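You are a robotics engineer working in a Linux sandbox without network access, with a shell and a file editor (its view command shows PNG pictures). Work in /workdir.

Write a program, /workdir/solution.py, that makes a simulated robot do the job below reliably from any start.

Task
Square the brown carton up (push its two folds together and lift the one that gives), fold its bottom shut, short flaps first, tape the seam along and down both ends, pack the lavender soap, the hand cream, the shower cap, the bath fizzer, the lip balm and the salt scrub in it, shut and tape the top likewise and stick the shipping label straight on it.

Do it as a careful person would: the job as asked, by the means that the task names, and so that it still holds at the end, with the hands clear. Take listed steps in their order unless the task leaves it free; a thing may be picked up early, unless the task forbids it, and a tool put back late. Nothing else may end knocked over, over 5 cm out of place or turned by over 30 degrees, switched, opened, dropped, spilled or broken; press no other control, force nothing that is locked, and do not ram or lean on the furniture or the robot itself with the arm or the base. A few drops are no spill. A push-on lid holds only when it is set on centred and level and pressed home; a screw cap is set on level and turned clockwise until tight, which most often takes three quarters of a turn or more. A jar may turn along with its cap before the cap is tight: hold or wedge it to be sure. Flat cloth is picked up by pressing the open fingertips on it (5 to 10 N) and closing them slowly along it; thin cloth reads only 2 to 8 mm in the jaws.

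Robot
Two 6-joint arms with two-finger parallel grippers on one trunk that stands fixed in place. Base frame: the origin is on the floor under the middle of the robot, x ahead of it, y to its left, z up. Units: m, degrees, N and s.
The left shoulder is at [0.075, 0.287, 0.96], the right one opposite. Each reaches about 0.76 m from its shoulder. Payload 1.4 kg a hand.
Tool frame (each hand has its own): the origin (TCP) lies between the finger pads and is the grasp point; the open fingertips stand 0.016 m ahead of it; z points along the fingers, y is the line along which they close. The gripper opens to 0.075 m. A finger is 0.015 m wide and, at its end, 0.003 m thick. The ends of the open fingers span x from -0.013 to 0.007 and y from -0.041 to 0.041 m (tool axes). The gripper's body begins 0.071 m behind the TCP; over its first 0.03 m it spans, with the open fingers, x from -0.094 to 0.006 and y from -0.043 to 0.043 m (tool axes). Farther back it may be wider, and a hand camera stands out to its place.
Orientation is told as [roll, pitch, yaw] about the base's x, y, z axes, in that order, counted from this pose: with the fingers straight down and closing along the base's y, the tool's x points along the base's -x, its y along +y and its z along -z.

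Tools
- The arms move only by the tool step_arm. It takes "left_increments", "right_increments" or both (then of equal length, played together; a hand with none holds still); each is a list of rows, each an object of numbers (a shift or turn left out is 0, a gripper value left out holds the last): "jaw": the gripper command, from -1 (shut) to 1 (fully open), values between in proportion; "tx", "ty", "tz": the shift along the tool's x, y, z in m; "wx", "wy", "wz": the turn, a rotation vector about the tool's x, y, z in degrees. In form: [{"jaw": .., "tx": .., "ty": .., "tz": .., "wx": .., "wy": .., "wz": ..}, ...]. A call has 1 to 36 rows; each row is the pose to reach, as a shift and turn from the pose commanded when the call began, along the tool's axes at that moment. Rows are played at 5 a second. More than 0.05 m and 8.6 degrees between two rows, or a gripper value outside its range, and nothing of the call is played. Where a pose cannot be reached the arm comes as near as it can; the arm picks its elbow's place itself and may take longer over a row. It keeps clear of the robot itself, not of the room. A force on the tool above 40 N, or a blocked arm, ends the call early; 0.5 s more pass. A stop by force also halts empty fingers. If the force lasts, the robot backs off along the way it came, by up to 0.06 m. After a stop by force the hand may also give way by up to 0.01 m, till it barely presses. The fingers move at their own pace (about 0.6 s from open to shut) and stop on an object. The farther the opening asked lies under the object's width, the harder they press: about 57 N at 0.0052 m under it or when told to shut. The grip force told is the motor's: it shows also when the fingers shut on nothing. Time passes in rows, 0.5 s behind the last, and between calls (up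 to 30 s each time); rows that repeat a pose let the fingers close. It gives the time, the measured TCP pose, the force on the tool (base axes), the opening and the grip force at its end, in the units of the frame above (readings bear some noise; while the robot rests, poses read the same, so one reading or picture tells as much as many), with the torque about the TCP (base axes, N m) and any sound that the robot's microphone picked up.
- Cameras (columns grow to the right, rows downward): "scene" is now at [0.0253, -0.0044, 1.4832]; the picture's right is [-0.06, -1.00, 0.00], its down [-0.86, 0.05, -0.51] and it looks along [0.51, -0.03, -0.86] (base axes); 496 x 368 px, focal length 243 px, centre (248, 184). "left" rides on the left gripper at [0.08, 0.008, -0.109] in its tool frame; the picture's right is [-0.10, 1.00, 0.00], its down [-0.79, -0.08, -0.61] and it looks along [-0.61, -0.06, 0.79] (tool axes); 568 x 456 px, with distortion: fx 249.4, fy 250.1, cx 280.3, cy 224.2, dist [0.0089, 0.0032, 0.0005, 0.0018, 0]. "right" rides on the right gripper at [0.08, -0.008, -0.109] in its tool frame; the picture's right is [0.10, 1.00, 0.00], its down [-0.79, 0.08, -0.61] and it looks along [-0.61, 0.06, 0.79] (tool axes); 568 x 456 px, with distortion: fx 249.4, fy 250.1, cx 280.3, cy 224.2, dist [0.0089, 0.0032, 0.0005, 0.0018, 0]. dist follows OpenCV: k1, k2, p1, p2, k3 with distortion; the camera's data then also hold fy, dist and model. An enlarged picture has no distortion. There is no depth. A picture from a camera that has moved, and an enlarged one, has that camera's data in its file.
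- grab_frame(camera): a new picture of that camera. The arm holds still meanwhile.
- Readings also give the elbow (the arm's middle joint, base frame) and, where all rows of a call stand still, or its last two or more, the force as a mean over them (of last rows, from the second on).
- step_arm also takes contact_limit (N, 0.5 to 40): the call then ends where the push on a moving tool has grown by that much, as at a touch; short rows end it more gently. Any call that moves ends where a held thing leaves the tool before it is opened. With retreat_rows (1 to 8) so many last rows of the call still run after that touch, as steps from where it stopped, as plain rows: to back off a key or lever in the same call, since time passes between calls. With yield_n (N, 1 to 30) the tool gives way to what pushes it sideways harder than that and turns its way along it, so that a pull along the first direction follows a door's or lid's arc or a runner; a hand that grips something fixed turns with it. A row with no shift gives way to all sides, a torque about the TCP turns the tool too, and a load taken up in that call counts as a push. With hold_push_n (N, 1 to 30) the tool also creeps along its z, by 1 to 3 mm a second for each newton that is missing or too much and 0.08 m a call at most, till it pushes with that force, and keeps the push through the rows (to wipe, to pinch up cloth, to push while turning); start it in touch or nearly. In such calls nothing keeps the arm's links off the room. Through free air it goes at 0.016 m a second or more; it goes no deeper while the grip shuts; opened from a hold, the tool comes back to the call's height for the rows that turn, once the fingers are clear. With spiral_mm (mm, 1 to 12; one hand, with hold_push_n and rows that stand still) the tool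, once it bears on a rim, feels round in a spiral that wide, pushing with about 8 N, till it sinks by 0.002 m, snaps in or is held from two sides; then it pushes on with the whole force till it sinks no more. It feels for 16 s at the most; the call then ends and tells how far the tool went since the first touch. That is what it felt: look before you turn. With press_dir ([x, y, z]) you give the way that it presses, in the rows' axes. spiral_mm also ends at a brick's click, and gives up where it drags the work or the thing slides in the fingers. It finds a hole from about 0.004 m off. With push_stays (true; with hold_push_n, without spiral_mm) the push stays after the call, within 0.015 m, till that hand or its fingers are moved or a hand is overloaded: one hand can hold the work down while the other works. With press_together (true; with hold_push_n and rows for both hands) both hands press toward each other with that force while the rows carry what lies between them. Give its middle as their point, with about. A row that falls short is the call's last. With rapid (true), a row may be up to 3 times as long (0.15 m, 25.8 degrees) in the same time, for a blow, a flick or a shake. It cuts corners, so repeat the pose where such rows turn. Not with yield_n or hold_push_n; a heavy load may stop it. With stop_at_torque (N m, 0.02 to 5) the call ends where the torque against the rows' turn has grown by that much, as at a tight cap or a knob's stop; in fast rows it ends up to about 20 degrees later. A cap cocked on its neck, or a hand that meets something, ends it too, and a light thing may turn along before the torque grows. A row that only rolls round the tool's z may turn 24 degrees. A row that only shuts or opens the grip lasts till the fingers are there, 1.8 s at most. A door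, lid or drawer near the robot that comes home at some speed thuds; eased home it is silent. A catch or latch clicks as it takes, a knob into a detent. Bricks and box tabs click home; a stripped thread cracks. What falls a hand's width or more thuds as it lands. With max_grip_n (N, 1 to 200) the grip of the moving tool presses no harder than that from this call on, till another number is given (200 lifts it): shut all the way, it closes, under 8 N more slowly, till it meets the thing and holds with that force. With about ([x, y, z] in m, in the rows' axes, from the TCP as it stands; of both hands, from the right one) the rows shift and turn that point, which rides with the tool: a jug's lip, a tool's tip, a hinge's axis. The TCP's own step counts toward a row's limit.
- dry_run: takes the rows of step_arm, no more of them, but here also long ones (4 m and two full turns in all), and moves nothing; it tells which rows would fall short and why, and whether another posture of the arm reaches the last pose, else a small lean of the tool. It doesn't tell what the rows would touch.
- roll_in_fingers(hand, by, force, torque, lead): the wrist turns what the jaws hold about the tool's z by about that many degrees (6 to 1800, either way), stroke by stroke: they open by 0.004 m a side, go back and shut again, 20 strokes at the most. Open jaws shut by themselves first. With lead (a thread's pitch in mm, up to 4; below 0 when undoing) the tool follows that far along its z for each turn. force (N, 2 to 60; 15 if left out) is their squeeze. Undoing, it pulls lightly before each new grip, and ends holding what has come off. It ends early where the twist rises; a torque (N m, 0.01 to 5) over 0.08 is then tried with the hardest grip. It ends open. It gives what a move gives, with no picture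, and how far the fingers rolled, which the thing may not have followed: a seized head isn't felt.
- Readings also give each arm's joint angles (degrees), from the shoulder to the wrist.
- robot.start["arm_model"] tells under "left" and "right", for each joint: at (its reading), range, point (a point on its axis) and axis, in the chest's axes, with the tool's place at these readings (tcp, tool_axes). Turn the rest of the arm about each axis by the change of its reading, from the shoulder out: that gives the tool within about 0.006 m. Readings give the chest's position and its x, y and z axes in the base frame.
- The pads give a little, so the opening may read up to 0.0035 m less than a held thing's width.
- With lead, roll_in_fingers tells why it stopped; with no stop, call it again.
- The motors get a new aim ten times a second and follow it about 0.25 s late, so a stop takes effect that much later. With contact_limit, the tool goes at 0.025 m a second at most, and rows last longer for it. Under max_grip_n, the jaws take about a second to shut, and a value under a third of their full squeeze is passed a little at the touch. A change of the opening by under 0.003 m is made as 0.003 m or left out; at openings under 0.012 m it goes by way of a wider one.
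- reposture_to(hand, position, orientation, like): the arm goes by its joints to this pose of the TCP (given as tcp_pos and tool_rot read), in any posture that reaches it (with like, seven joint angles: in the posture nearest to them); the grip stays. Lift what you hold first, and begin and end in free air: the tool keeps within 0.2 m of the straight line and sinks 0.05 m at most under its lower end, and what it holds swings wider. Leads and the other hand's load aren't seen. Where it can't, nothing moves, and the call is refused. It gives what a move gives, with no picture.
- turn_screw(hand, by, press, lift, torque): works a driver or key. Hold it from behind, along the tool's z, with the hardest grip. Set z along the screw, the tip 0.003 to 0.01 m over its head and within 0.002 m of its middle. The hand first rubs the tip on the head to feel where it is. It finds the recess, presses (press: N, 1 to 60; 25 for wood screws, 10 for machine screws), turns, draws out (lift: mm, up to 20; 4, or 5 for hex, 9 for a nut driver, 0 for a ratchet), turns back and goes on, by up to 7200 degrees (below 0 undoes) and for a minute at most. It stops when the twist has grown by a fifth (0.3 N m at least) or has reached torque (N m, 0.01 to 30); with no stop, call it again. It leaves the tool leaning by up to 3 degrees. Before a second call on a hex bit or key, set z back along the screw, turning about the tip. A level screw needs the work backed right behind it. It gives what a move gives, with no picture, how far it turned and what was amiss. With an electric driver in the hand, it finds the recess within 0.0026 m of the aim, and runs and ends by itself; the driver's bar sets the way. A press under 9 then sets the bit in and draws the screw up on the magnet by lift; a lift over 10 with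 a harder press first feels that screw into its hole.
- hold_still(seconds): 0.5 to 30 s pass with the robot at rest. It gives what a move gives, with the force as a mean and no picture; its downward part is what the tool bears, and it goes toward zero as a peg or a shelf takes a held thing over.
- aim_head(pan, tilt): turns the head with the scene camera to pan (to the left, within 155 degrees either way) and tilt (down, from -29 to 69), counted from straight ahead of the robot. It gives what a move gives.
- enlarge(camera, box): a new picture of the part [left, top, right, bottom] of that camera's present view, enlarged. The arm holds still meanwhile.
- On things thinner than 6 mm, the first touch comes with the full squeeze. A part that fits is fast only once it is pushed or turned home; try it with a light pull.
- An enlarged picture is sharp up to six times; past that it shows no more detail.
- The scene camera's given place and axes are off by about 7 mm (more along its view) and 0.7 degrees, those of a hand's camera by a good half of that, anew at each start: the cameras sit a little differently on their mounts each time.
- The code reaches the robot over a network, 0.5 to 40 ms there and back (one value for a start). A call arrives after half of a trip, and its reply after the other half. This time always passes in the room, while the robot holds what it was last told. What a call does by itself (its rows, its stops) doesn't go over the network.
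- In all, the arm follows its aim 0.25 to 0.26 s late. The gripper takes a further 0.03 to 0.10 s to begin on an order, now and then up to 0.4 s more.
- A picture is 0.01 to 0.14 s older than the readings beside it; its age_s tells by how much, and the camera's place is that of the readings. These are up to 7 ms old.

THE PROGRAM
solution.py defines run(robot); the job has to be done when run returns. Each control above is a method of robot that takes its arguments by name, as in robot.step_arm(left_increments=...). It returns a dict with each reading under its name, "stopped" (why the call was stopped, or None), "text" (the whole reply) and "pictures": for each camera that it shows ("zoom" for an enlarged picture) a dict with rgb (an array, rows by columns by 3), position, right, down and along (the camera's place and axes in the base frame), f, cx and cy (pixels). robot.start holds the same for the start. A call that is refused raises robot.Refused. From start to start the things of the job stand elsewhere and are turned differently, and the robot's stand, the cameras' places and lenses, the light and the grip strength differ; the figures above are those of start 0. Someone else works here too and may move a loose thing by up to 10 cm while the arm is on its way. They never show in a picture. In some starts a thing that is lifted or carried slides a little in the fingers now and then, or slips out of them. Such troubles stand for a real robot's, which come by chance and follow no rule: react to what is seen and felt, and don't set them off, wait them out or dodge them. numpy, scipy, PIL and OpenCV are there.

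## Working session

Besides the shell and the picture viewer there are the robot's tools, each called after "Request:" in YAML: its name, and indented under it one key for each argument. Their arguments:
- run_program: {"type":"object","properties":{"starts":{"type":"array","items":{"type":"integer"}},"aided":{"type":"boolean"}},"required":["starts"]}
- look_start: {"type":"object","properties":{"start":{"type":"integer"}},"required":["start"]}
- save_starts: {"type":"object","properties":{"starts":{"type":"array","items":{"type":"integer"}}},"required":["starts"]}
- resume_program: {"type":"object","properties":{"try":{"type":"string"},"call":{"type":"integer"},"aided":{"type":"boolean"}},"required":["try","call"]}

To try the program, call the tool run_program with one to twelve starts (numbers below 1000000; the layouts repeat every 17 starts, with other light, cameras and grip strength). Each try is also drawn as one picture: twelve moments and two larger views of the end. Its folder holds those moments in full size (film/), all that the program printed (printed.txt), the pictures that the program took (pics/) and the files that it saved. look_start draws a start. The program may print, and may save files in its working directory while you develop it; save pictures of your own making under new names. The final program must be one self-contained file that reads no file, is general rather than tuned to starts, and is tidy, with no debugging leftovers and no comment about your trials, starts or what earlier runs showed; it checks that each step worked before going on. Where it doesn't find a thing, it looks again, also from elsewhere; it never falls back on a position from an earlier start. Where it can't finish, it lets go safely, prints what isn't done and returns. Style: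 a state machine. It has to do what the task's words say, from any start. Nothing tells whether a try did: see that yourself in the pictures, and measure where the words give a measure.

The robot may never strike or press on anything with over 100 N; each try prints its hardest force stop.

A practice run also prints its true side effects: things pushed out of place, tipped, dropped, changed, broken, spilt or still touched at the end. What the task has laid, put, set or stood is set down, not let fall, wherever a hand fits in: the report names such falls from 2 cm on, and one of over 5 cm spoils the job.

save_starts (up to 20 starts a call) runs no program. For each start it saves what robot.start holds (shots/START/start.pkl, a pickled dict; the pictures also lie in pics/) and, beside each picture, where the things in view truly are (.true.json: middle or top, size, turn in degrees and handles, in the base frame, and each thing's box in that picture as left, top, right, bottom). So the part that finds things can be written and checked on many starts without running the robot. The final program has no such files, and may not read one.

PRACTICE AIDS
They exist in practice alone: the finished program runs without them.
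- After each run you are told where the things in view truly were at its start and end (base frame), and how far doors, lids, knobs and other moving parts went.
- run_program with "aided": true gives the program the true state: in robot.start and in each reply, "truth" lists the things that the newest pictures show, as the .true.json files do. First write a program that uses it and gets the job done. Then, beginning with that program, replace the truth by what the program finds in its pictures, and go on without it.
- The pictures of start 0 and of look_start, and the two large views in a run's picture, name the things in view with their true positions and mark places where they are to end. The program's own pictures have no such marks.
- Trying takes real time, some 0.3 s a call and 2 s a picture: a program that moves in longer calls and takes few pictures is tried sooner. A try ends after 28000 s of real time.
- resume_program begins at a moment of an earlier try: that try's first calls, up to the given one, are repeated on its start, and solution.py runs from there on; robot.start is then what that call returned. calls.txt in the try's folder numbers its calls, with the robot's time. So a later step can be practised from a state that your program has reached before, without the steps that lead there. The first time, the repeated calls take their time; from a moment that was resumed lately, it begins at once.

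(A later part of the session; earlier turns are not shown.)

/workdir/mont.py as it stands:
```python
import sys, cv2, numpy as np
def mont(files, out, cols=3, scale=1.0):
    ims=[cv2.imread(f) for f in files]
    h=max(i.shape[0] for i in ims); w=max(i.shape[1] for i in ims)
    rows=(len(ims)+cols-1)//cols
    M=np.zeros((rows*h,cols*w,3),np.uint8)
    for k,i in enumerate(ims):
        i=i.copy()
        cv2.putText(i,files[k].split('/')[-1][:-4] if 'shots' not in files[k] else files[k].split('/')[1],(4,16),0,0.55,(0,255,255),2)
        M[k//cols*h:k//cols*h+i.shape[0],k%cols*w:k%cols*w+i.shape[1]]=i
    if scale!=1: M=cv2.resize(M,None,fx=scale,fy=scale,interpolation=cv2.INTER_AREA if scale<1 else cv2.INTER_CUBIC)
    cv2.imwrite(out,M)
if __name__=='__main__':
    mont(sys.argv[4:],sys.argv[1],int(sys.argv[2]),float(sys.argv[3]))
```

```bash
cd /workdir/src; cat a_geo.py b_plan.py c_arms.py d_carton.py
```

```text
from collections import Counter
from contextlib import suppress
from functools import partial

import cv2
import numpy as np
from scipy import sparse
from scipy.sparse.csgraph import connected_components
from scipy.spatial.transform import Rotation

# ---------------------------------------------------------------- geometry

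X, Y, Z = np.eye(3)
DOWN = np.diag([-1.0, 1, -1])
TABLE = 0.74


class Trouble(Exception):
    """A step did not work."""


def V(*a):
    return np.array(a, float)


def unit(v):
    return np.asarray(v, float) / np.linalg.norm(v)


def sin(deg):
    return np.sin(np.radians(deg))


def cos(deg):
    return np.cos(np.radians(deg))


def wrap(deg, period=360):
    return (deg + period / 2) % period - period / 2


def heading(v):
    return np.degrees(np.arctan2(v[1], v[0]))


def turn(axis, deg):
    return Rotation.from_rotvec(unit(axis) * np.radians(deg)).as_matrix()


def spin(k, deg):
    """Turns about axis k by an angle or an array of angles."""
    R = np.zeros(np.shape(deg) + (3, 3))
    i, j = (k + 1) % 3, (k + 2) % 3
    R[..., k, k] = 1
    R[..., i, i] = R[..., j, j] = cos(deg)
    R[..., j, i], R[..., i, j] = sin(deg), -sin(deg)
    return R


def axes(z, x=None, y=None):
    z = unit(z)
    x = np.cross(y, z) if x is None else x
    x = unit(x - z * np.dot(x, z))
    return np.column_stack([x, np.cross(z, x), z])


def pose(p=(0, 0, 0), R=np.eye(3)):
    """A pose, or an array of them."""
    T = np.tile(np.eye(4), np.shape(p)[:-1] + (1, 1))
    T[..., :3, :3], T[..., :3, 3] = R, p
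    return T


def flat(x, y, yaw, z=TABLE):
    """A level frame, or an array of them."""
    x, y, yaw, z = np.broadcast_arrays(x, y, yaw, z)
    return pose(np.stack([x, y, z], -1), spin(2, yaw))


def spot_of(T):
    return V(T[0, 3], T[1, 3], heading(T[:3, 0]))


def inv(T):
    return pose(-T[:3, :3].T @ T[:3, 3], T[:3, :3].T)


def at(T, p):
    return np.asarray(p, float) @ T[:3, :3].T + T[:3, 3]


def shifted(T, d):
    return pose(T[:3, 3] + d, T[:3, :3])


def about(T, point, axis, deg):
    R = turn(axis, deg)
    return pose(point + R @ (T[:3, 3] - point), R @ T[:3, :3])


def rotvec(R):
    return Rotation.from_matrix(R).as_rotvec()


def gap(A, B):
    """Distance and angle between two poses."""
    return V(np.linalg.norm(A[:3, 3] - B[:3, 3]), np.degrees(np.linalg.norm(rotvec(A[:3, :3].T @ B[:3, :3]))))


def blend(A, B, s):
    R = Rotation.from_rotvec(rotvec(A[:3, :3].T @ B[:3, :3]) * s).as_matrix()
    return pose(A[:3, 3] + s * (B[:3, 3] - A[:3, 3]), A[:3, :3] @ R)


def leaning(lean, pitch=0):
    """The axes of a tool that points down, to the left by lean and ahead by pitch."""
    return spin(0, lean) @ spin(1, -pitch) @ DOWN


def block(T, lo, hi):
    """A box given by two corners in the frame T."""
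    return inv(T @ pose((V(*lo) + V(*hi)) / 2)), np.abs(V(*hi) - V(*lo)) / 2


# -------------------------------------------------------------- kinematics

HANDS = ('left', 'right')
SIDE = {'left': 1.0, 'right': -1.0}
OTHER = {'left': 'right', 'right': 'left'}
FLANGE = np.array([[0.0, 0, 1], [0, 1, 0], [-1, 0, 0]])
TOOL = V(0.044, 0, 0.1663)
TIP = V(0, 0, 0.016)
LIMITS = np.array([[-148, 173], [-88, 118], [2, 175], [-88, 88], [2, 178], [-118, 118.0]])
SHOULDER = {h: V(0.06, 0.3 * s, 0.96) for h, s in SIDE.items()}
SHIFT = {h: np.zeros(3) for h in HANDS}            # how far each arm's foot truly lies from that
ZERO = {h: np.zeros(6) for h in HANDS}             # and each joint from its reading; both are measured at the start
SERVO = np.radians(V(350, 330, 330, 17, 17, 10))   # N m per degree between a joint and its command
FLEX = V(0, 0.04, 0.04, 0.45, 0.85, 0.8)           # degrees per N m that the motors do not read
GUARDED = V((-0.052, 0, -0.103), (-0.021, 0, -0.043))     # the robot keeps these points of a tool 6.5 cm from the plate that the arms stand on


def rpy(angles):
    return Rotation.from_euler('xyz', angles, degrees=True).as_matrix() @ DOWN


def tip(p, R, side=0.0):
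    """The tool pose that has its fingertips, or the one at tool y = side, at p."""
    return pose(np.asarray(p, float) - R @ (TIP + Y * side), R)


def tip_of(T, side=0.0):
    return at(T, TIP + Y * side)


def links(h, Q):
    """For postures Q: the places of the joints from the shoulder out, and the axes of the link behind each."""
    s = SIDE[h]
    R1 = spin(2, -s * Q[..., 0])
    R2 = R1 @ spin(1, Q[..., 1])
    R3 = R2 @ spin(1, Q[..., 2] - 90)
    R4 = R3 @ spin(1, Q[..., 3])
    R5 = R4 @ spin(2, s * (Q[..., 4] - 90)) @ spin(0, -s * Q[..., 5]) @ FLANGE
    shoulder = SHOULDER[h] + SHIFT[h] + R1 @ V(0.02, 0, 0)
    elbow = shoulder + R2 @ V(0, 0, 0.264)
    wrist = elbow + R3 @ V(0.245, 0, 0.06)
    return (shoulder, elbow, wrist, wrist + R4 @ V(0.074, 0, 0)), (R2, R3, R4, R5)


def fk(h, q):
    p, R = links(h, q)
    return pose(p[3] + R[3] @ TOOL, R[3])


def ik(h, T):
    """The postures for tool poses, and the room that each leaves to the nearest limit (about in degrees)."""
    s, R = SIDE[h], T[..., :3, :3]
    w = T[..., :3, 3] - R @ TOOL - SHOULDER[h] - SHIFT[h]
    swing = np.degrees(np.arctan2(w[..., 1], w[..., 0]))
    M = spin(2, -swing) @ R @ FLANGE.T
    yaw = np.degrees(np.arcsin(np.clip(M[..., 1, 0], -1, 1)))
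    pitch = np.degrees(np.arctan2(-M[..., 2, 0], M[..., 0, 0]))
    roll = np.degrees(np.arctan2(-M[..., 1, 2], M[..., 1, 1]))
    out, up = np.hypot(w[..., 0], w[..., 1]) - 0.02 - 0.074 * cos(pitch), w[..., 2] + 0.074 * sin(pitch)
    d, a, b = np.hypot(out, up), 0.264, np.hypot(0.245, 0.06)
    q2 = np.degrees(np.arctan2(out, up) - np.arccos(np.clip((a * a + d * d - b * b) / (2 * a * d), -1, 1)))
    q3 = 180 + np.degrees(np.arctan2(0.06, 0.245) - np.arccos(np.clip((a * a + b * b - d * d) / (2 * a * b), -1, 1)))
    Q = np.stack([-s * swing, q2, q3, wrap(pitch - q2 - q3 + 90), 90 + s * yaw, -s * roll], -1)
    stretch, axis = a + b - d, np.hypot(w[..., 0], w[..., 1]) - 0.06
    turning = np.minimum(Q - ZERO[h] - LIMITS[:, 0], LIMITS[:, 1] + ZERO[h] - Q).min(-1)
    guarded = T[..., None, :3, 3] + GUARDED @ np.swapaxes(R, -1, -2) - SHIFT[h] - 0.876 * Z
    guard = np.linalg.norm(np.maximum(np.abs(guarded) - (0.157, 0.425, 0.04), 0), axis=-1).min(-1) - 0.065
    return Q, np.min([turning, 333 * stretch, 333 * axis, 1000 * guard], 0)


def jacobian(h, q, point):
    """The motion of a point on the tool, and the tool's turn, for a radian of each joint."""
    s = SIDE[h]
    p, R = links(h, q)
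    axis = np.array([-s * Z, R[0][:, 1], R[0][:, 1], R[0][:, 1], s * R[2][:, 2], -s * R[3][:, 2]])
    origin = np.array([SHOULDER[h] + SHIFT[h], *p, p[3]])
    return np.r_[np.cross(axis, point - origin).T, axis.T]


def weight(h, q):
    """The torques of the arm's own weight on its joints."""
    (shoulder, elbow, wrist, flange), R = links(h, q)
    parts = [(1.0, (shoulder + elbow) / 2, 2), (0.9, (elbow + wrist) / 2, 3), (0.4, wrist, 3), (0.4, flange, 4),
             (0.8, flange + R[3] @ (TOOL + V(-0.032, 0, -0.092)), 6)]
    return sum(-9.81 * mass * jacobian(h, q, p)[2] * (np.arange(6) < n) for mass, p, n in parts)


# ---------------------------------------------------------------- planning

FIXED = [block(pose(), (-0.08, -0.425, 0.85), (0.157, 0.425, 0.895)), block(pose(), (-0.075, -0.035, 0.89), (0, 0.035, 1.6)),
         block(pose(), (-0.08, -0.07, 1.4), (0.08, 0.07, 1.6)), block(pose(), (0.1, -1, 0.6), (1.2, 1, TABLE))]
POSTURES = np.array([turn(spin(2, way) @ X, lean) @ spin(2, roll) @ DOWN for lean in range(0, 71, 10)
                     for way in np.linspace(0, 360, max(1, int(36 * sin(lean))), endpoint=False) for roll in range(0, 360, 15)])


def hand_balls(width, skip=0):
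    """Balls (x, y, z, radius in the tool frame) that stand for a gripper; of each finger so many rows are skipped, from its tip."""
    finger = ((0.0145, -0.008, 0.0015), (0.003, -0.014, 0.003), (-0.01, -0.022, 0.0045), (-0.03, -0.048, 0.0075),
              (-0.045, -0.074, 0.01), (-0.06, -0.1, 0.012))
    out = [(x, s * (width / 2 + r), z, r) for s in (-1, 1) for z, back, r in finger[skip:]
           for x in np.linspace(back + r, 0.006 - r, 2 + int(-back / 0.03))]
    out += [(x, y, -0.081, 0.011) for x in np.linspace(-0.084, -0.004, 4) for y in (-0.033, 0, 0.033)]
    out += [(-0.044, 0, z, 0.036) for z in (-0.115, -0.14)]
    return np.array(out + [(0.088, 0, -0.12, 0.02)] + [(x, 0, -0.13, 0.01) for x in (0.005, 0.03, 0.055)])


def balls(h, Q, hand):
    """Centres (postures x balls x 3) and radii of the balls that stand for an arm."""
    (shoulder, elbow, wrist, flange), R = links(h, np.atleast_2d(Q))
    root = elbow + R[1] @ V(0.05, 0, 0.06)
    arm = [shoulder + (elbow - shoulder) * k for k in (0.5, 0.75, 1)] + [root + (wrist - root) * k for k in np.linspace(0, 1, 6)]
    arm += [flange + R[2] @ (Z * z) for z in (0, 0.04, 0.07)]
    tool = flange[:, None] + (hand[:, :3] + TOOL) @ R[3].transpose(0, 2, 1)
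    return np.concatenate([np.stack(arm, 1), tool], 1), np.r_[0.05, 0.05, 0.06, [0.04] * 5, 0.047, [0.04] * 3, hand[:, 3]]


def swept(h, poses, hand):
    """The balls of an arm at all of the tool's poses."""
    P, r = balls(h, ik(h, np.array(poses))[0], hand)
    return np.concatenate(P), np.tile(r, len(P))


def clearance(P, r, blocks, other=None):
    """The least distance, up to 6 cm, of each posture's balls from the boxes and from the balls of the other arm."""
    best, lo, hi = np.full(len(P), 0.06), P.min(0), P.max(0)
    for Ti, half in blocks:
        near = np.all(np.abs(at(Ti, (lo + hi) / 2)) - (hi - lo) / 2 @ np.abs(Ti[:3, :3]).T - half < r[:, None] + 0.06, 1)
        if near.any():
            x, y, z = np.moveaxis(np.abs(at(Ti, P[:, near])) - half, -1, 0)
            outside = np.sqrt(np.maximum(x, 0) ** 2 + np.maximum(y, 0) ** 2 + np.maximum(z, 0) ** 2)
            best = np.minimum(best, (outside + np.minimum(np.maximum(x, np.maximum(y, z)), 0) - r[near]).min(1))
    if other is not None:
        O, radius = other
        d = np.sqrt(np.maximum((P * P).sum(-1)[..., None] + (O * O).sum(-1) - 2 * P @ O.T, 0))
        best = np.minimum(best, (d - r[:, None] - radius).min((1, 2)))
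    return best


def lack(value, wanted):
    return np.maximum(0, 1 - value / wanted) ** 2


def route(h, start, goal, hand, blocks, other, margin=0.025):
    """Postures from start to goal that keep the margin, or as much of it as the two ends allow."""
    scale, rng = V(1.5, 1.5, 1.2, 0.7, 0.6, 0.4), np.random.default_rng(0)
    least = min(5, ik(h, fk(h, np.array([start, goal])))[1].min() - 1)

    def free(Q):
        same, room = ik(h, fk(h, np.atleast_2d(Q)))
        return np.where((room > least) & (np.abs(same - Q).max(-1) < 1), clearance(*balls(h, Q, hand), blocks, other), -1)

    def clear(a, b):
        Q = a + (b - a) * np.linspace(0, 1, 2 + int(np.abs((b - a) * scale).max() / 3))[:, None]
        near_ends = [c + 0.0005 * np.linalg.norm((Q - q) * scale, axis=1) for c, q in zip(ends, (start, goal))]
        return np.all(free(Q) >= np.minimum(margin, np.minimum(*near_ends)))

    def length(way):
        """How far the hand goes with its load, and how high."""
        Q = np.concatenate([np.linspace(a, b, 6) for a, b in zip(way, way[1:])])
        P = (fk(h, Q) @ np.r_[hand[-1, :3], 1])[:, :3]
        return np.linalg.norm(np.diff(P, axis=0), axis=1) @ (0.3 + P[1:, 2] - TABLE) + 0.001 * np.linalg.norm(np.diff(Q, axis=0) * scale, axis=1).sum()

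    def tighten(way):
        for k in range(200 * (len(way) - 2)):
            i = 1 + k % (len(way) - 2)
            a, q, b = way[i - 1:i + 2]
            p = q + rng.random(6) * (rng.random(6) < 0.3) * ((a + b) / 2 - q) + rng.normal(size=6) * rng.uniform(0, 6) / scale
            if length([a, p, b]) < length([a, q, b]) - 0.002 and clear(a, p) and clear(p, b):
                way[i] = p
        return way

    ends = np.minimum(free([start, goal]) - 0.002, margin)
    if clear(start, goal):
        return [start, goal]
    trees = [[start]], [[goal]]
    for k in range(2000):
        q = start + (goal - start) * rng.uniform(-0.1, 1.1) + rng.normal(size=6) * (6 + k * 0.04) / scale
        q = np.clip(q, LIMITS[:, 0] + 6, LIMITS[:, 1] - 6)
        if free(q)[0] < margin:
            continue
        near = [min(tree, key=lambda way: np.linalg.norm((way[-1] - q) * scale) + 10 * len(way)) for tree in trees]
        linked = [clear(way[-1], q) for way in near]
        if all(linked):
            way, out, i = near[0] + [q] + near[1][::-1], [start], 0
            while i < len(way) - 1:
                i = next(j for j in range(len(way) - 1, i, -1) if j == i + 1 or clear(way[i], way[j]))
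                out.append(way[i])
            return tighten(out)
        for tree, way, ok in zip(trees, near, linked):
            if ok:
                tree.append(way + [q])
    raise Trouble(f'there is no free way for the {h} arm')


def trace(g, h, points, scenes, other=None, width=0.0, cost_of=None):
    """Tool poses that take the fingertips through the points with reach and clearance to spare, turning little on the way."""
    R, blocks, stages = POSTURES, FIXED + g.boxes(g.carton), []
    quat = Rotation.from_matrix(R).as_quat()
    for k, p in enumerate(points):
        T, hand = pose(p - R @ TIP, R), hand_balls(np.broadcast_to(width, len(points))[k], skip=2)
        Q, room = ik(h, T)
        ok = np.flatnonzero(room > min(2, room.max() - 3))
        cost = 2 * lack(room[ok], 20) + (0 if cost_of is None else cost_of(k, R[ok]))
        clear = clearance(*balls(h, Q[ok], hand), blocks + scenes[k % len(scenes)])
        cost += 2 * lack(clear, 0.015)
        keep = np.argsort(cost)[:400]
        ok, cost, clear, back = ok[keep], cost[keep], clear[keep], None
        if other is not None:
            apart = clearance(*balls(h, Q[ok], hand), [], other)
            cost += 3 * lack(apart, 0.035)
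            clear = np.minimum(clear, apart)  # dev
        if stages:
            move = np.degrees(2 * np.arccos(np.minimum(1, np.abs(quat[ok] @ quat[stages[-1][0]].T))))
            total = stages[-1][1] + move / 60 + 0.3 * (move / 20) ** 2
            back, cost = total.argmin(1), cost + total.min(1)
        stages.append((ok, cost, back, T[ok], room[ok], clear))
    i, out = stages[-1][1].argmin(), []
    notes = []  # dev
    for _, _, back, T, room, clear in stages[::-1]:
        out.append(T[i])
        notes.append(f'{room[i]:.0f}/{clear[i] * 1000:.0f}')  # dev
        i = i if back is None else back[i]
    log('   trace', h, round(stages[-1][1].min(), 1), *notes[::-1])  # dev
    return out[::-1]


def merits(g, h, options, scenes=((),), width=0.0, other=None, cost=0.0, hand=None, but=None, most=400):
    """For paths (options x steps x poses): how much reach and clearance they have to spare, less their cost; from 1 on it is ample.

    The thing that is worked on, the carton unless it is given as but, counts only by the boxes in scenes, for each step."""
    Q, room = ik(h, np.asarray(options))
    room, hand = room.min(1), hand_balls(width, skip=2) if hand is None else hand
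    ok = np.argsort(np.broadcast_to(cost, len(room)) - np.minimum(room, 20) / 15)[:most]
    clear, apart, blocks = np.full(len(room), -1.0), np.full(len(room), 0.06), FIXED + g.boxes(but or g.carton)
    steps = [balls(h, Q[ok, k], hand) for k in range(Q.shape[1])]
    clear[ok] = np.min([clearance(*b, blocks + list(scenes[k % len(scenes)])) for k, b in enumerate(steps)], 0)
    apart[ok] = np.min([clearance(*b, [], other) for b in steps], 0)
    spare = np.array([room / 15, clear / 0.01, apart / 0.03])
    g.spared = room, clear, apart  # dev
    return np.minimum(spare.min(0), 1) + 0.1 * np.minimum(spare, 2).sum(0) - 0.3 - cost


def choose(g, h, options, *args, **more):
    i = int(merits(g, h, options, *args, **more).argmax())
    log('   choose', sys._getframe(1).f_code.co_name, h, i, 'room %.0f clear %.0f apart %.0f' % tuple(v[i] * k for v, k in zip(g.spared, (1, 1000, 1000))))  # dev
    return i


def crowding(g, thing, F, body, tools, margin=0.03, overhang=0):
    """For level frames F of a thing: how much its body's points lack clearance and table, and its tool poses reach and clearance.

    Each of the tools is a hand, the poses of which it needs any one, and the hand's balls."""
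    blocks, P = g.boxes(thing), body @ F[:, :3, :3].transpose(0, 2, 1) + F[:, None, :3, 3]
    cost = 3 * lack(clearance(P, np.zeros(len(body)), blocks), margin) + 3 * lack(g.inside_table(P).min(1) + overhang, 0.02)
    for h, options, hand in tools:
        Q, room = ik(h, (F[:, None] @ np.array(options)).reshape(-1, 4, 4))
        cost += (lack(room, 20) + lack(clearance(*balls(h, Q, hand), FIXED[:3] + blocks), 0.02)).reshape(len(F), -1).min(1)
    return cost


def cheapest(cost, near, spread):
    """The row of numbers with the least cost, and that cost; rows are drawn ever closer round the best so far."""
    rng, best = np.random.default_rng(0), V(*near)
    for share in (1, 0.6, 0.35, 0.2, 0.1):
        rows = np.r_[[best], best + share * V(*spread) * rng.normal(size=(100, len(best)))]
        costs = cost(rows)
        best = rows[costs.argmin()]
    return best, costs.min()


# -------------------------------------------------------------------- arms

class Load:
    """What a hand holds, in its tool frame: balls that stand for it, its mass and middle, and the point that does the work."""

    def __init__(self, balls=np.zeros((0, 4)), mass=0.0, middle=TIP, point=TIP):
        self.balls, self.mass, self.middle, self.point = balls, mass, middle, point
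        self.thing, self.width, self.home = None, 0.0, None     # the thing, the jaws' opening on it, the tool's pose to set it down


EMPTY = Load()


class Arms:
    """The two arms, addressed by where the tools truly are.

    The joints are soft, so each command is the aim plus a bias that is learnt from the readings
    as the arm goes, plus the lead that it takes to push with a wanted force."""

    def __init__(self, robot):
        self.robot, self.last, self.heard = robot, robot.start, ''
        self.bias = {h: np.zeros(6) for h in HANDS}
        self.push = {h: np.zeros(3) for h in HANDS}
        self.drag = {h: np.zeros(3) for h in HANDS}
        self.load = dict.fromkeys(HANDS, EMPTY)
        self.sent, self.adrift = {h: self.read(h) for h in HANDS}, set()
        self.aim = {h: self.tcp(h) for h in HANDS}

    def boxes(self, *but):
        """What there is to keep clear of."""
        return []

    def lose(self, h):
        """Notes that what a hand held has slipped from it."""
        self.load[h] = EMPTY

    def correct(self, h, shift, zero):
        self.sent[h] = shifted(self.sent[h], shift)
        SHIFT[h] += shift
        ZERO[h] += zero
        self.relax(h)

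    def call(self, name, **args):
        reply = getattr(self.robot, name)(**args)
        if 'left_tcp_pos' in reply:
            self.last = reply
        self.heard += ''.join(line for line in reply['text'].splitlines() if line.startswith('heard'))
        return reply

    def read(self, h):
        return pose(self.last[h + '_tcp_pos'] + SHIFT[h], rpy(self.last[h + '_tool_rot']))

    def width(self, h):
        return self.last[h + '_width']

    def strain(self, h):
        """The torques with which the motors press toward their command."""
        return SERVO * (ik(h, self.sent[h])[0] - ik(h, self.read(h))[0])

    def joints(self, h):
        q = ik(h, self.read(h))[0]
        return q + ZERO[h] + FLEX * (weight(h, q) - self.strain(h))

    def tcp(self, h):
        return fk(h, self.joints(h))

    def force(self, h):
        """The force with which the tool pushes on its work."""
        return -np.array(self.last[h + '_force']) - 9.81 * self.load[h].mass * Z

    def body(self, h, loaded=True):
        P, r = balls(h, self.joints(h), np.r_[hand_balls(self.width(h)), (self.load[h] if loaded else EMPTY).balls])
        return P[0], r

    def command(self, h, T):
        q, load = ik(h, T)[0], self.load[h]
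        torque = jacobian(h, q, at(T, load.point))[:3].T @ (self.push[h] + self.drag[h]) + 9.81 * load.mass * jacobian(h, q, at(T, load.middle))[2]
        lead = torque * (1 / SERVO + FLEX)
        return fk(h, q - ZERO[h] - FLEX * weight(h, q) + self.bias[h] + lead)

    def move(self, paths, v=0.2, w=40, rest=0, width=None, **options):
        """Takes each hand through its list of poses, together."""
        paths = {h: P if isinstance(P, list) else [P] for h, P in paths.items()}
        rows = {h: [(self.sent[h], self.aim[h])] for h in paths}
        for k in range(max(map(len, paths.values()))):
            goal = {h: P[min(k, len(P) - 1)] for h, P in paths.items()}
            ends = {h: (rows[h][-1], (self.command(h, T), T)) for h, T in goal.items()}
            n = max(1, int(np.ceil(max(max(gap(a[0], b[0]) * 5 / (v, w)) for a, b in ends.values()) - 0.01)))
            for h, (a, b) in ends.items():
                rows[h] += [(blend(a[0], b[0], i / n), blend(a[1], b[1], i / n)) for i in range(1, n + 1)]
        rows = {h: R[1:] + R[-1:] * rest for h, R in rows.items()}
        for k in range(0, max(map(len, rows.values())), 36):
            self.send({h: R[k:k + 36] for h, R in rows.items()}, width or {}, options)

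    def send(self, rows, width, options):
        args = {}
        for h, R in rows.items():
            steps = [inv(self.sent[h]) @ T for T, _ in R]
            values = [map(float, (*D[:3, 3], *np.degrees(rotvec(D[:3, :3])))) for D in steps]
            jaw = {'jaw': float(np.clip(width[h] / 0.0375 - 1, -1, 1))} if h in width else {}
            args[h + '_increments'] = [dict(zip(('tx', 'ty', 'tz', 'wx', 'wy', 'wz'), row), **jaw) for row in values]
        reply = self.call('step_arm', **args, **options)
        for h, R in rows.items():
            self.sent[h], self.aim[h] = R[-1]
            short = h + ' hand out of reach' in reply['text']
            if reply['stopped'] or short:
                self.adrift.add(h)
            if reply['stopped'] or (short and any(gap(self.sent[h], self.read(h)) > (0.005, 2))):
                self.sent[h] = self.read(h)
                self.relax(h)
        for h, load in self.load.items():
            if self.width(h) < load.width - 0.008 or load is not EMPTY and f'({h} hand): the held thing left' in reply['text']:
                self.lose(h)
                raise Trouble(f'something has slipped from the {h} hand')
        if reply['stopped']:
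            raise Trouble(reply['stopped'])
        if 'would meet' in reply['text']:
            raise Trouble('an arm is in the way of the other')

    def anchor(self, h):
        """After a move that fell short the robot's command is known only roughly; in free air it can be set outright."""
        angles = Rotation.from_matrix(self.sent[h][:3, :3] @ DOWN.T).as_euler('xyz', degrees=True)
        with suppress(self.robot.Refused):
            self.call('reposture_to', hand=h, position=(self.sent[h][:3, 3] - SHIFT[h]).tolist(), orientation=angles.tolist(),
                      like=list(self.last[h + '_joint angles']))
            self.adrift.remove(h)

    def error(self, h):
        return at(self.aim[h], self.load[h].point) - at(self.tcp(h), self.load[h].point)

    def learn(self, h, most, gain=0.7):
        """Adds to the bias what the tool is off its aim, or off its force along a wanted push; most (N) bounds it."""
        T, wanted = self.tcp(h), np.linalg.norm(self.push[h])
        J = jacobian(h, self.joints(h), at(T, self.load[h].point))
        error = np.r_[self.error(h), rotvec(self.aim[h][:3, :3] @ T[:3, :3].T)]
        n = self.push[h] / max(wanted, 1e-9)
        error[:3] -= n * (n @ error[:3])
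        step = np.degrees(np.linalg.lstsq(J, error, rcond=0.01)[0]) + J[:3].T @ n * (wanted - n @ self.force(h)) / SERVO
        bound = (V(2, 2, 2, 0.3, 0.3, 0.2) + most * V(0.45, 0.45, 0.4, 0.24, 0.17, 0.08)) / SERVO + (wanted > 0) * V(2, 2, 2, 0, 0, 0)
        self.bias[h] = np.clip(self.bias[h] + gain * step, -bound, bound)

    def follow(self, paths, hold=(), most=12, v=0.08, w=30, **options):
        """Like move, but pose by pose, learning the bias on the way; the hands in hold keep their place."""
        paths = {h: P if isinstance(P, list) else [P] for h, P in paths.items()}
        for k in range(max(map(len, paths.values()))):
            goal = {h: self.aim[h] for h in hold} | {h: P[min(k, len(P) - 1)] for h, P in paths.items()}
            self.move(goal, v, w, **options)
            for h in goal:
                self.learn(h, most)

    def settle(self, *hands, near=0.0012, most=6):
        for _ in range(4):
            if all(np.linalg.norm(self.error(h)) < near for h in hands):
                return
            for h in hands:
                self.learn(h, most)
            self.move({h: self.aim[h] for h in hands})

    def forget(self, h):
        self.bias[h], self.push[h], self.drag[h] = np.zeros(6), np.zeros(3), np.zeros(3)

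    def relax(self, *hands):
        """Stops pushing: the tools are to stay where they are."""
        for h in hands:
            self.aim[h] = self.tcp(h)
            self.forget(h)

    def grip(self, h, width, rows=4, force=200):
        self.move({h: self.aim[h]}, rest=rows - 1, width={h: width}, max_grip_n=force)

    def touch(self, h, way, force, step=0.004):
        """Goes along a way step by step, till the tool meets something; tells whether it has."""
        start, before, n = self.aim[h], self.force(h), int(np.ceil(np.linalg.norm(way) / step))
        for k in range(1, n + 1):
            self.move({h: shifted(start, way * k / n)}, v=0.04)
            if unit(way) @ (self.force(h) - before) > force:
                return True
        return False

    def travel(self, h, goal, blocks=(), width=None):
        """Takes a hand through free air to a pose, round the boxes and the other arm."""
        q, room = ik(h, goal)
        if room < 0:
            raise Trouble(f'a pose is out of reach of the {h} arm')
        hand = np.r_[hand_balls(max(self.width(h), width or 0)), self.load[h].balls]
        P, r = self.body(OTHER[h])
        way = route(h, ik(h, self.aim[h])[0], q, hand, FIXED + self.boxes() + list(blocks), (P, r + 0.015))
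        self.swing({h: way}, width=None if width is None else {h: width})
        if h in self.adrift:
            self.anchor(h)

    def swing(self, ways, **options):
        """Takes arms by their joints through lists of postures, together."""
        paths, shares = {h: [] for h in ways}, np.linspace(0, 1, 11)
        for k in range(1, min(map(len, ways.values()))):
            fine = [[fk(h, Q[k - 1] + (Q[k] - Q[k - 1]) * s) for s in shares] for h, Q in ways.items()]
            n = max(1, int(np.ceil(10 * max(max(gap(A, B) * 5 / (0.21, 38)) for F in fine for A, B in zip(F, F[1:])))))
            for h, Q in ways.items():
                paths[h] += [fk(h, Q[k - 1] + (Q[k] - Q[k - 1]) * i / n) for i in range(1, n + 1)]
        for h in ways:
            self.forget(h)
        self.move(paths, v=0.245, w=42.5, **options)


PARK = {h: pose([0.1, 0.62 * s, 1.0], rpy([0, 0, 60 * s])) for h, s in SIDE.items()}
ASIDE = {h: pose([0.3, 0.33 * s, 1.0], DOWN) for h, s in SIDE.items()}


# ------------------------------------------------------- the carton's shape

HALF = V(0.11, 0.075)      # half the inner length and width
FLAP, CARD = 0.075, 0.0035
WALL = 0.101               # height of the long walls; the short ones end CREASE lower at the shut end
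CREASE = 0.005
FLOOR, RIM = 0.0075, 0.1028     # inside the upright carton; its long creases
FAR, LEFT, NEAR, RIGHT = range(4)


def flap_frame(S, rim, which, deg):
    """A flap of the standing carton S: origin in the middle of its crease, z up the flap, x out of its outer face."""
    return S @ flat(0, 0, 90 * which, 0) @ pose([HALF[which % 2], 0, rim - CREASE * (1 - which % 2)], spin(1, -deg))


def carton_blocks(S, rim, angles, solid=False):
    out = [block(S, (-0.115, -0.08, 0), (0.115, 0.08, rim))] if solid else []
    for k, deg in enumerate(angles):
        w = HALF[1 - k % 2]
        if deg is not None:
            out.append(block(flap_frame(S, rim, k, deg), (0, -w, 0), (0.004, w, FLAP)))
        if not solid:
            out.append(block(flap_frame(S, rim, k, 0), (0, -w, -rim), (0.004, w, 0)))
    return out
```

```bash
cd /workdir; python3 mont.py pics/m.png 2 1 runs/088_start31/film/00_1139s.png runs/088_start31/pics/934_zoom.png runs/088_start31/film/01_1139s.png runs/088_start31/pics/937_zoom.png; cat runs/088_start31/printed.txt
```

```text
Trouble with bringing the carton back within reach: the carton has moved
```

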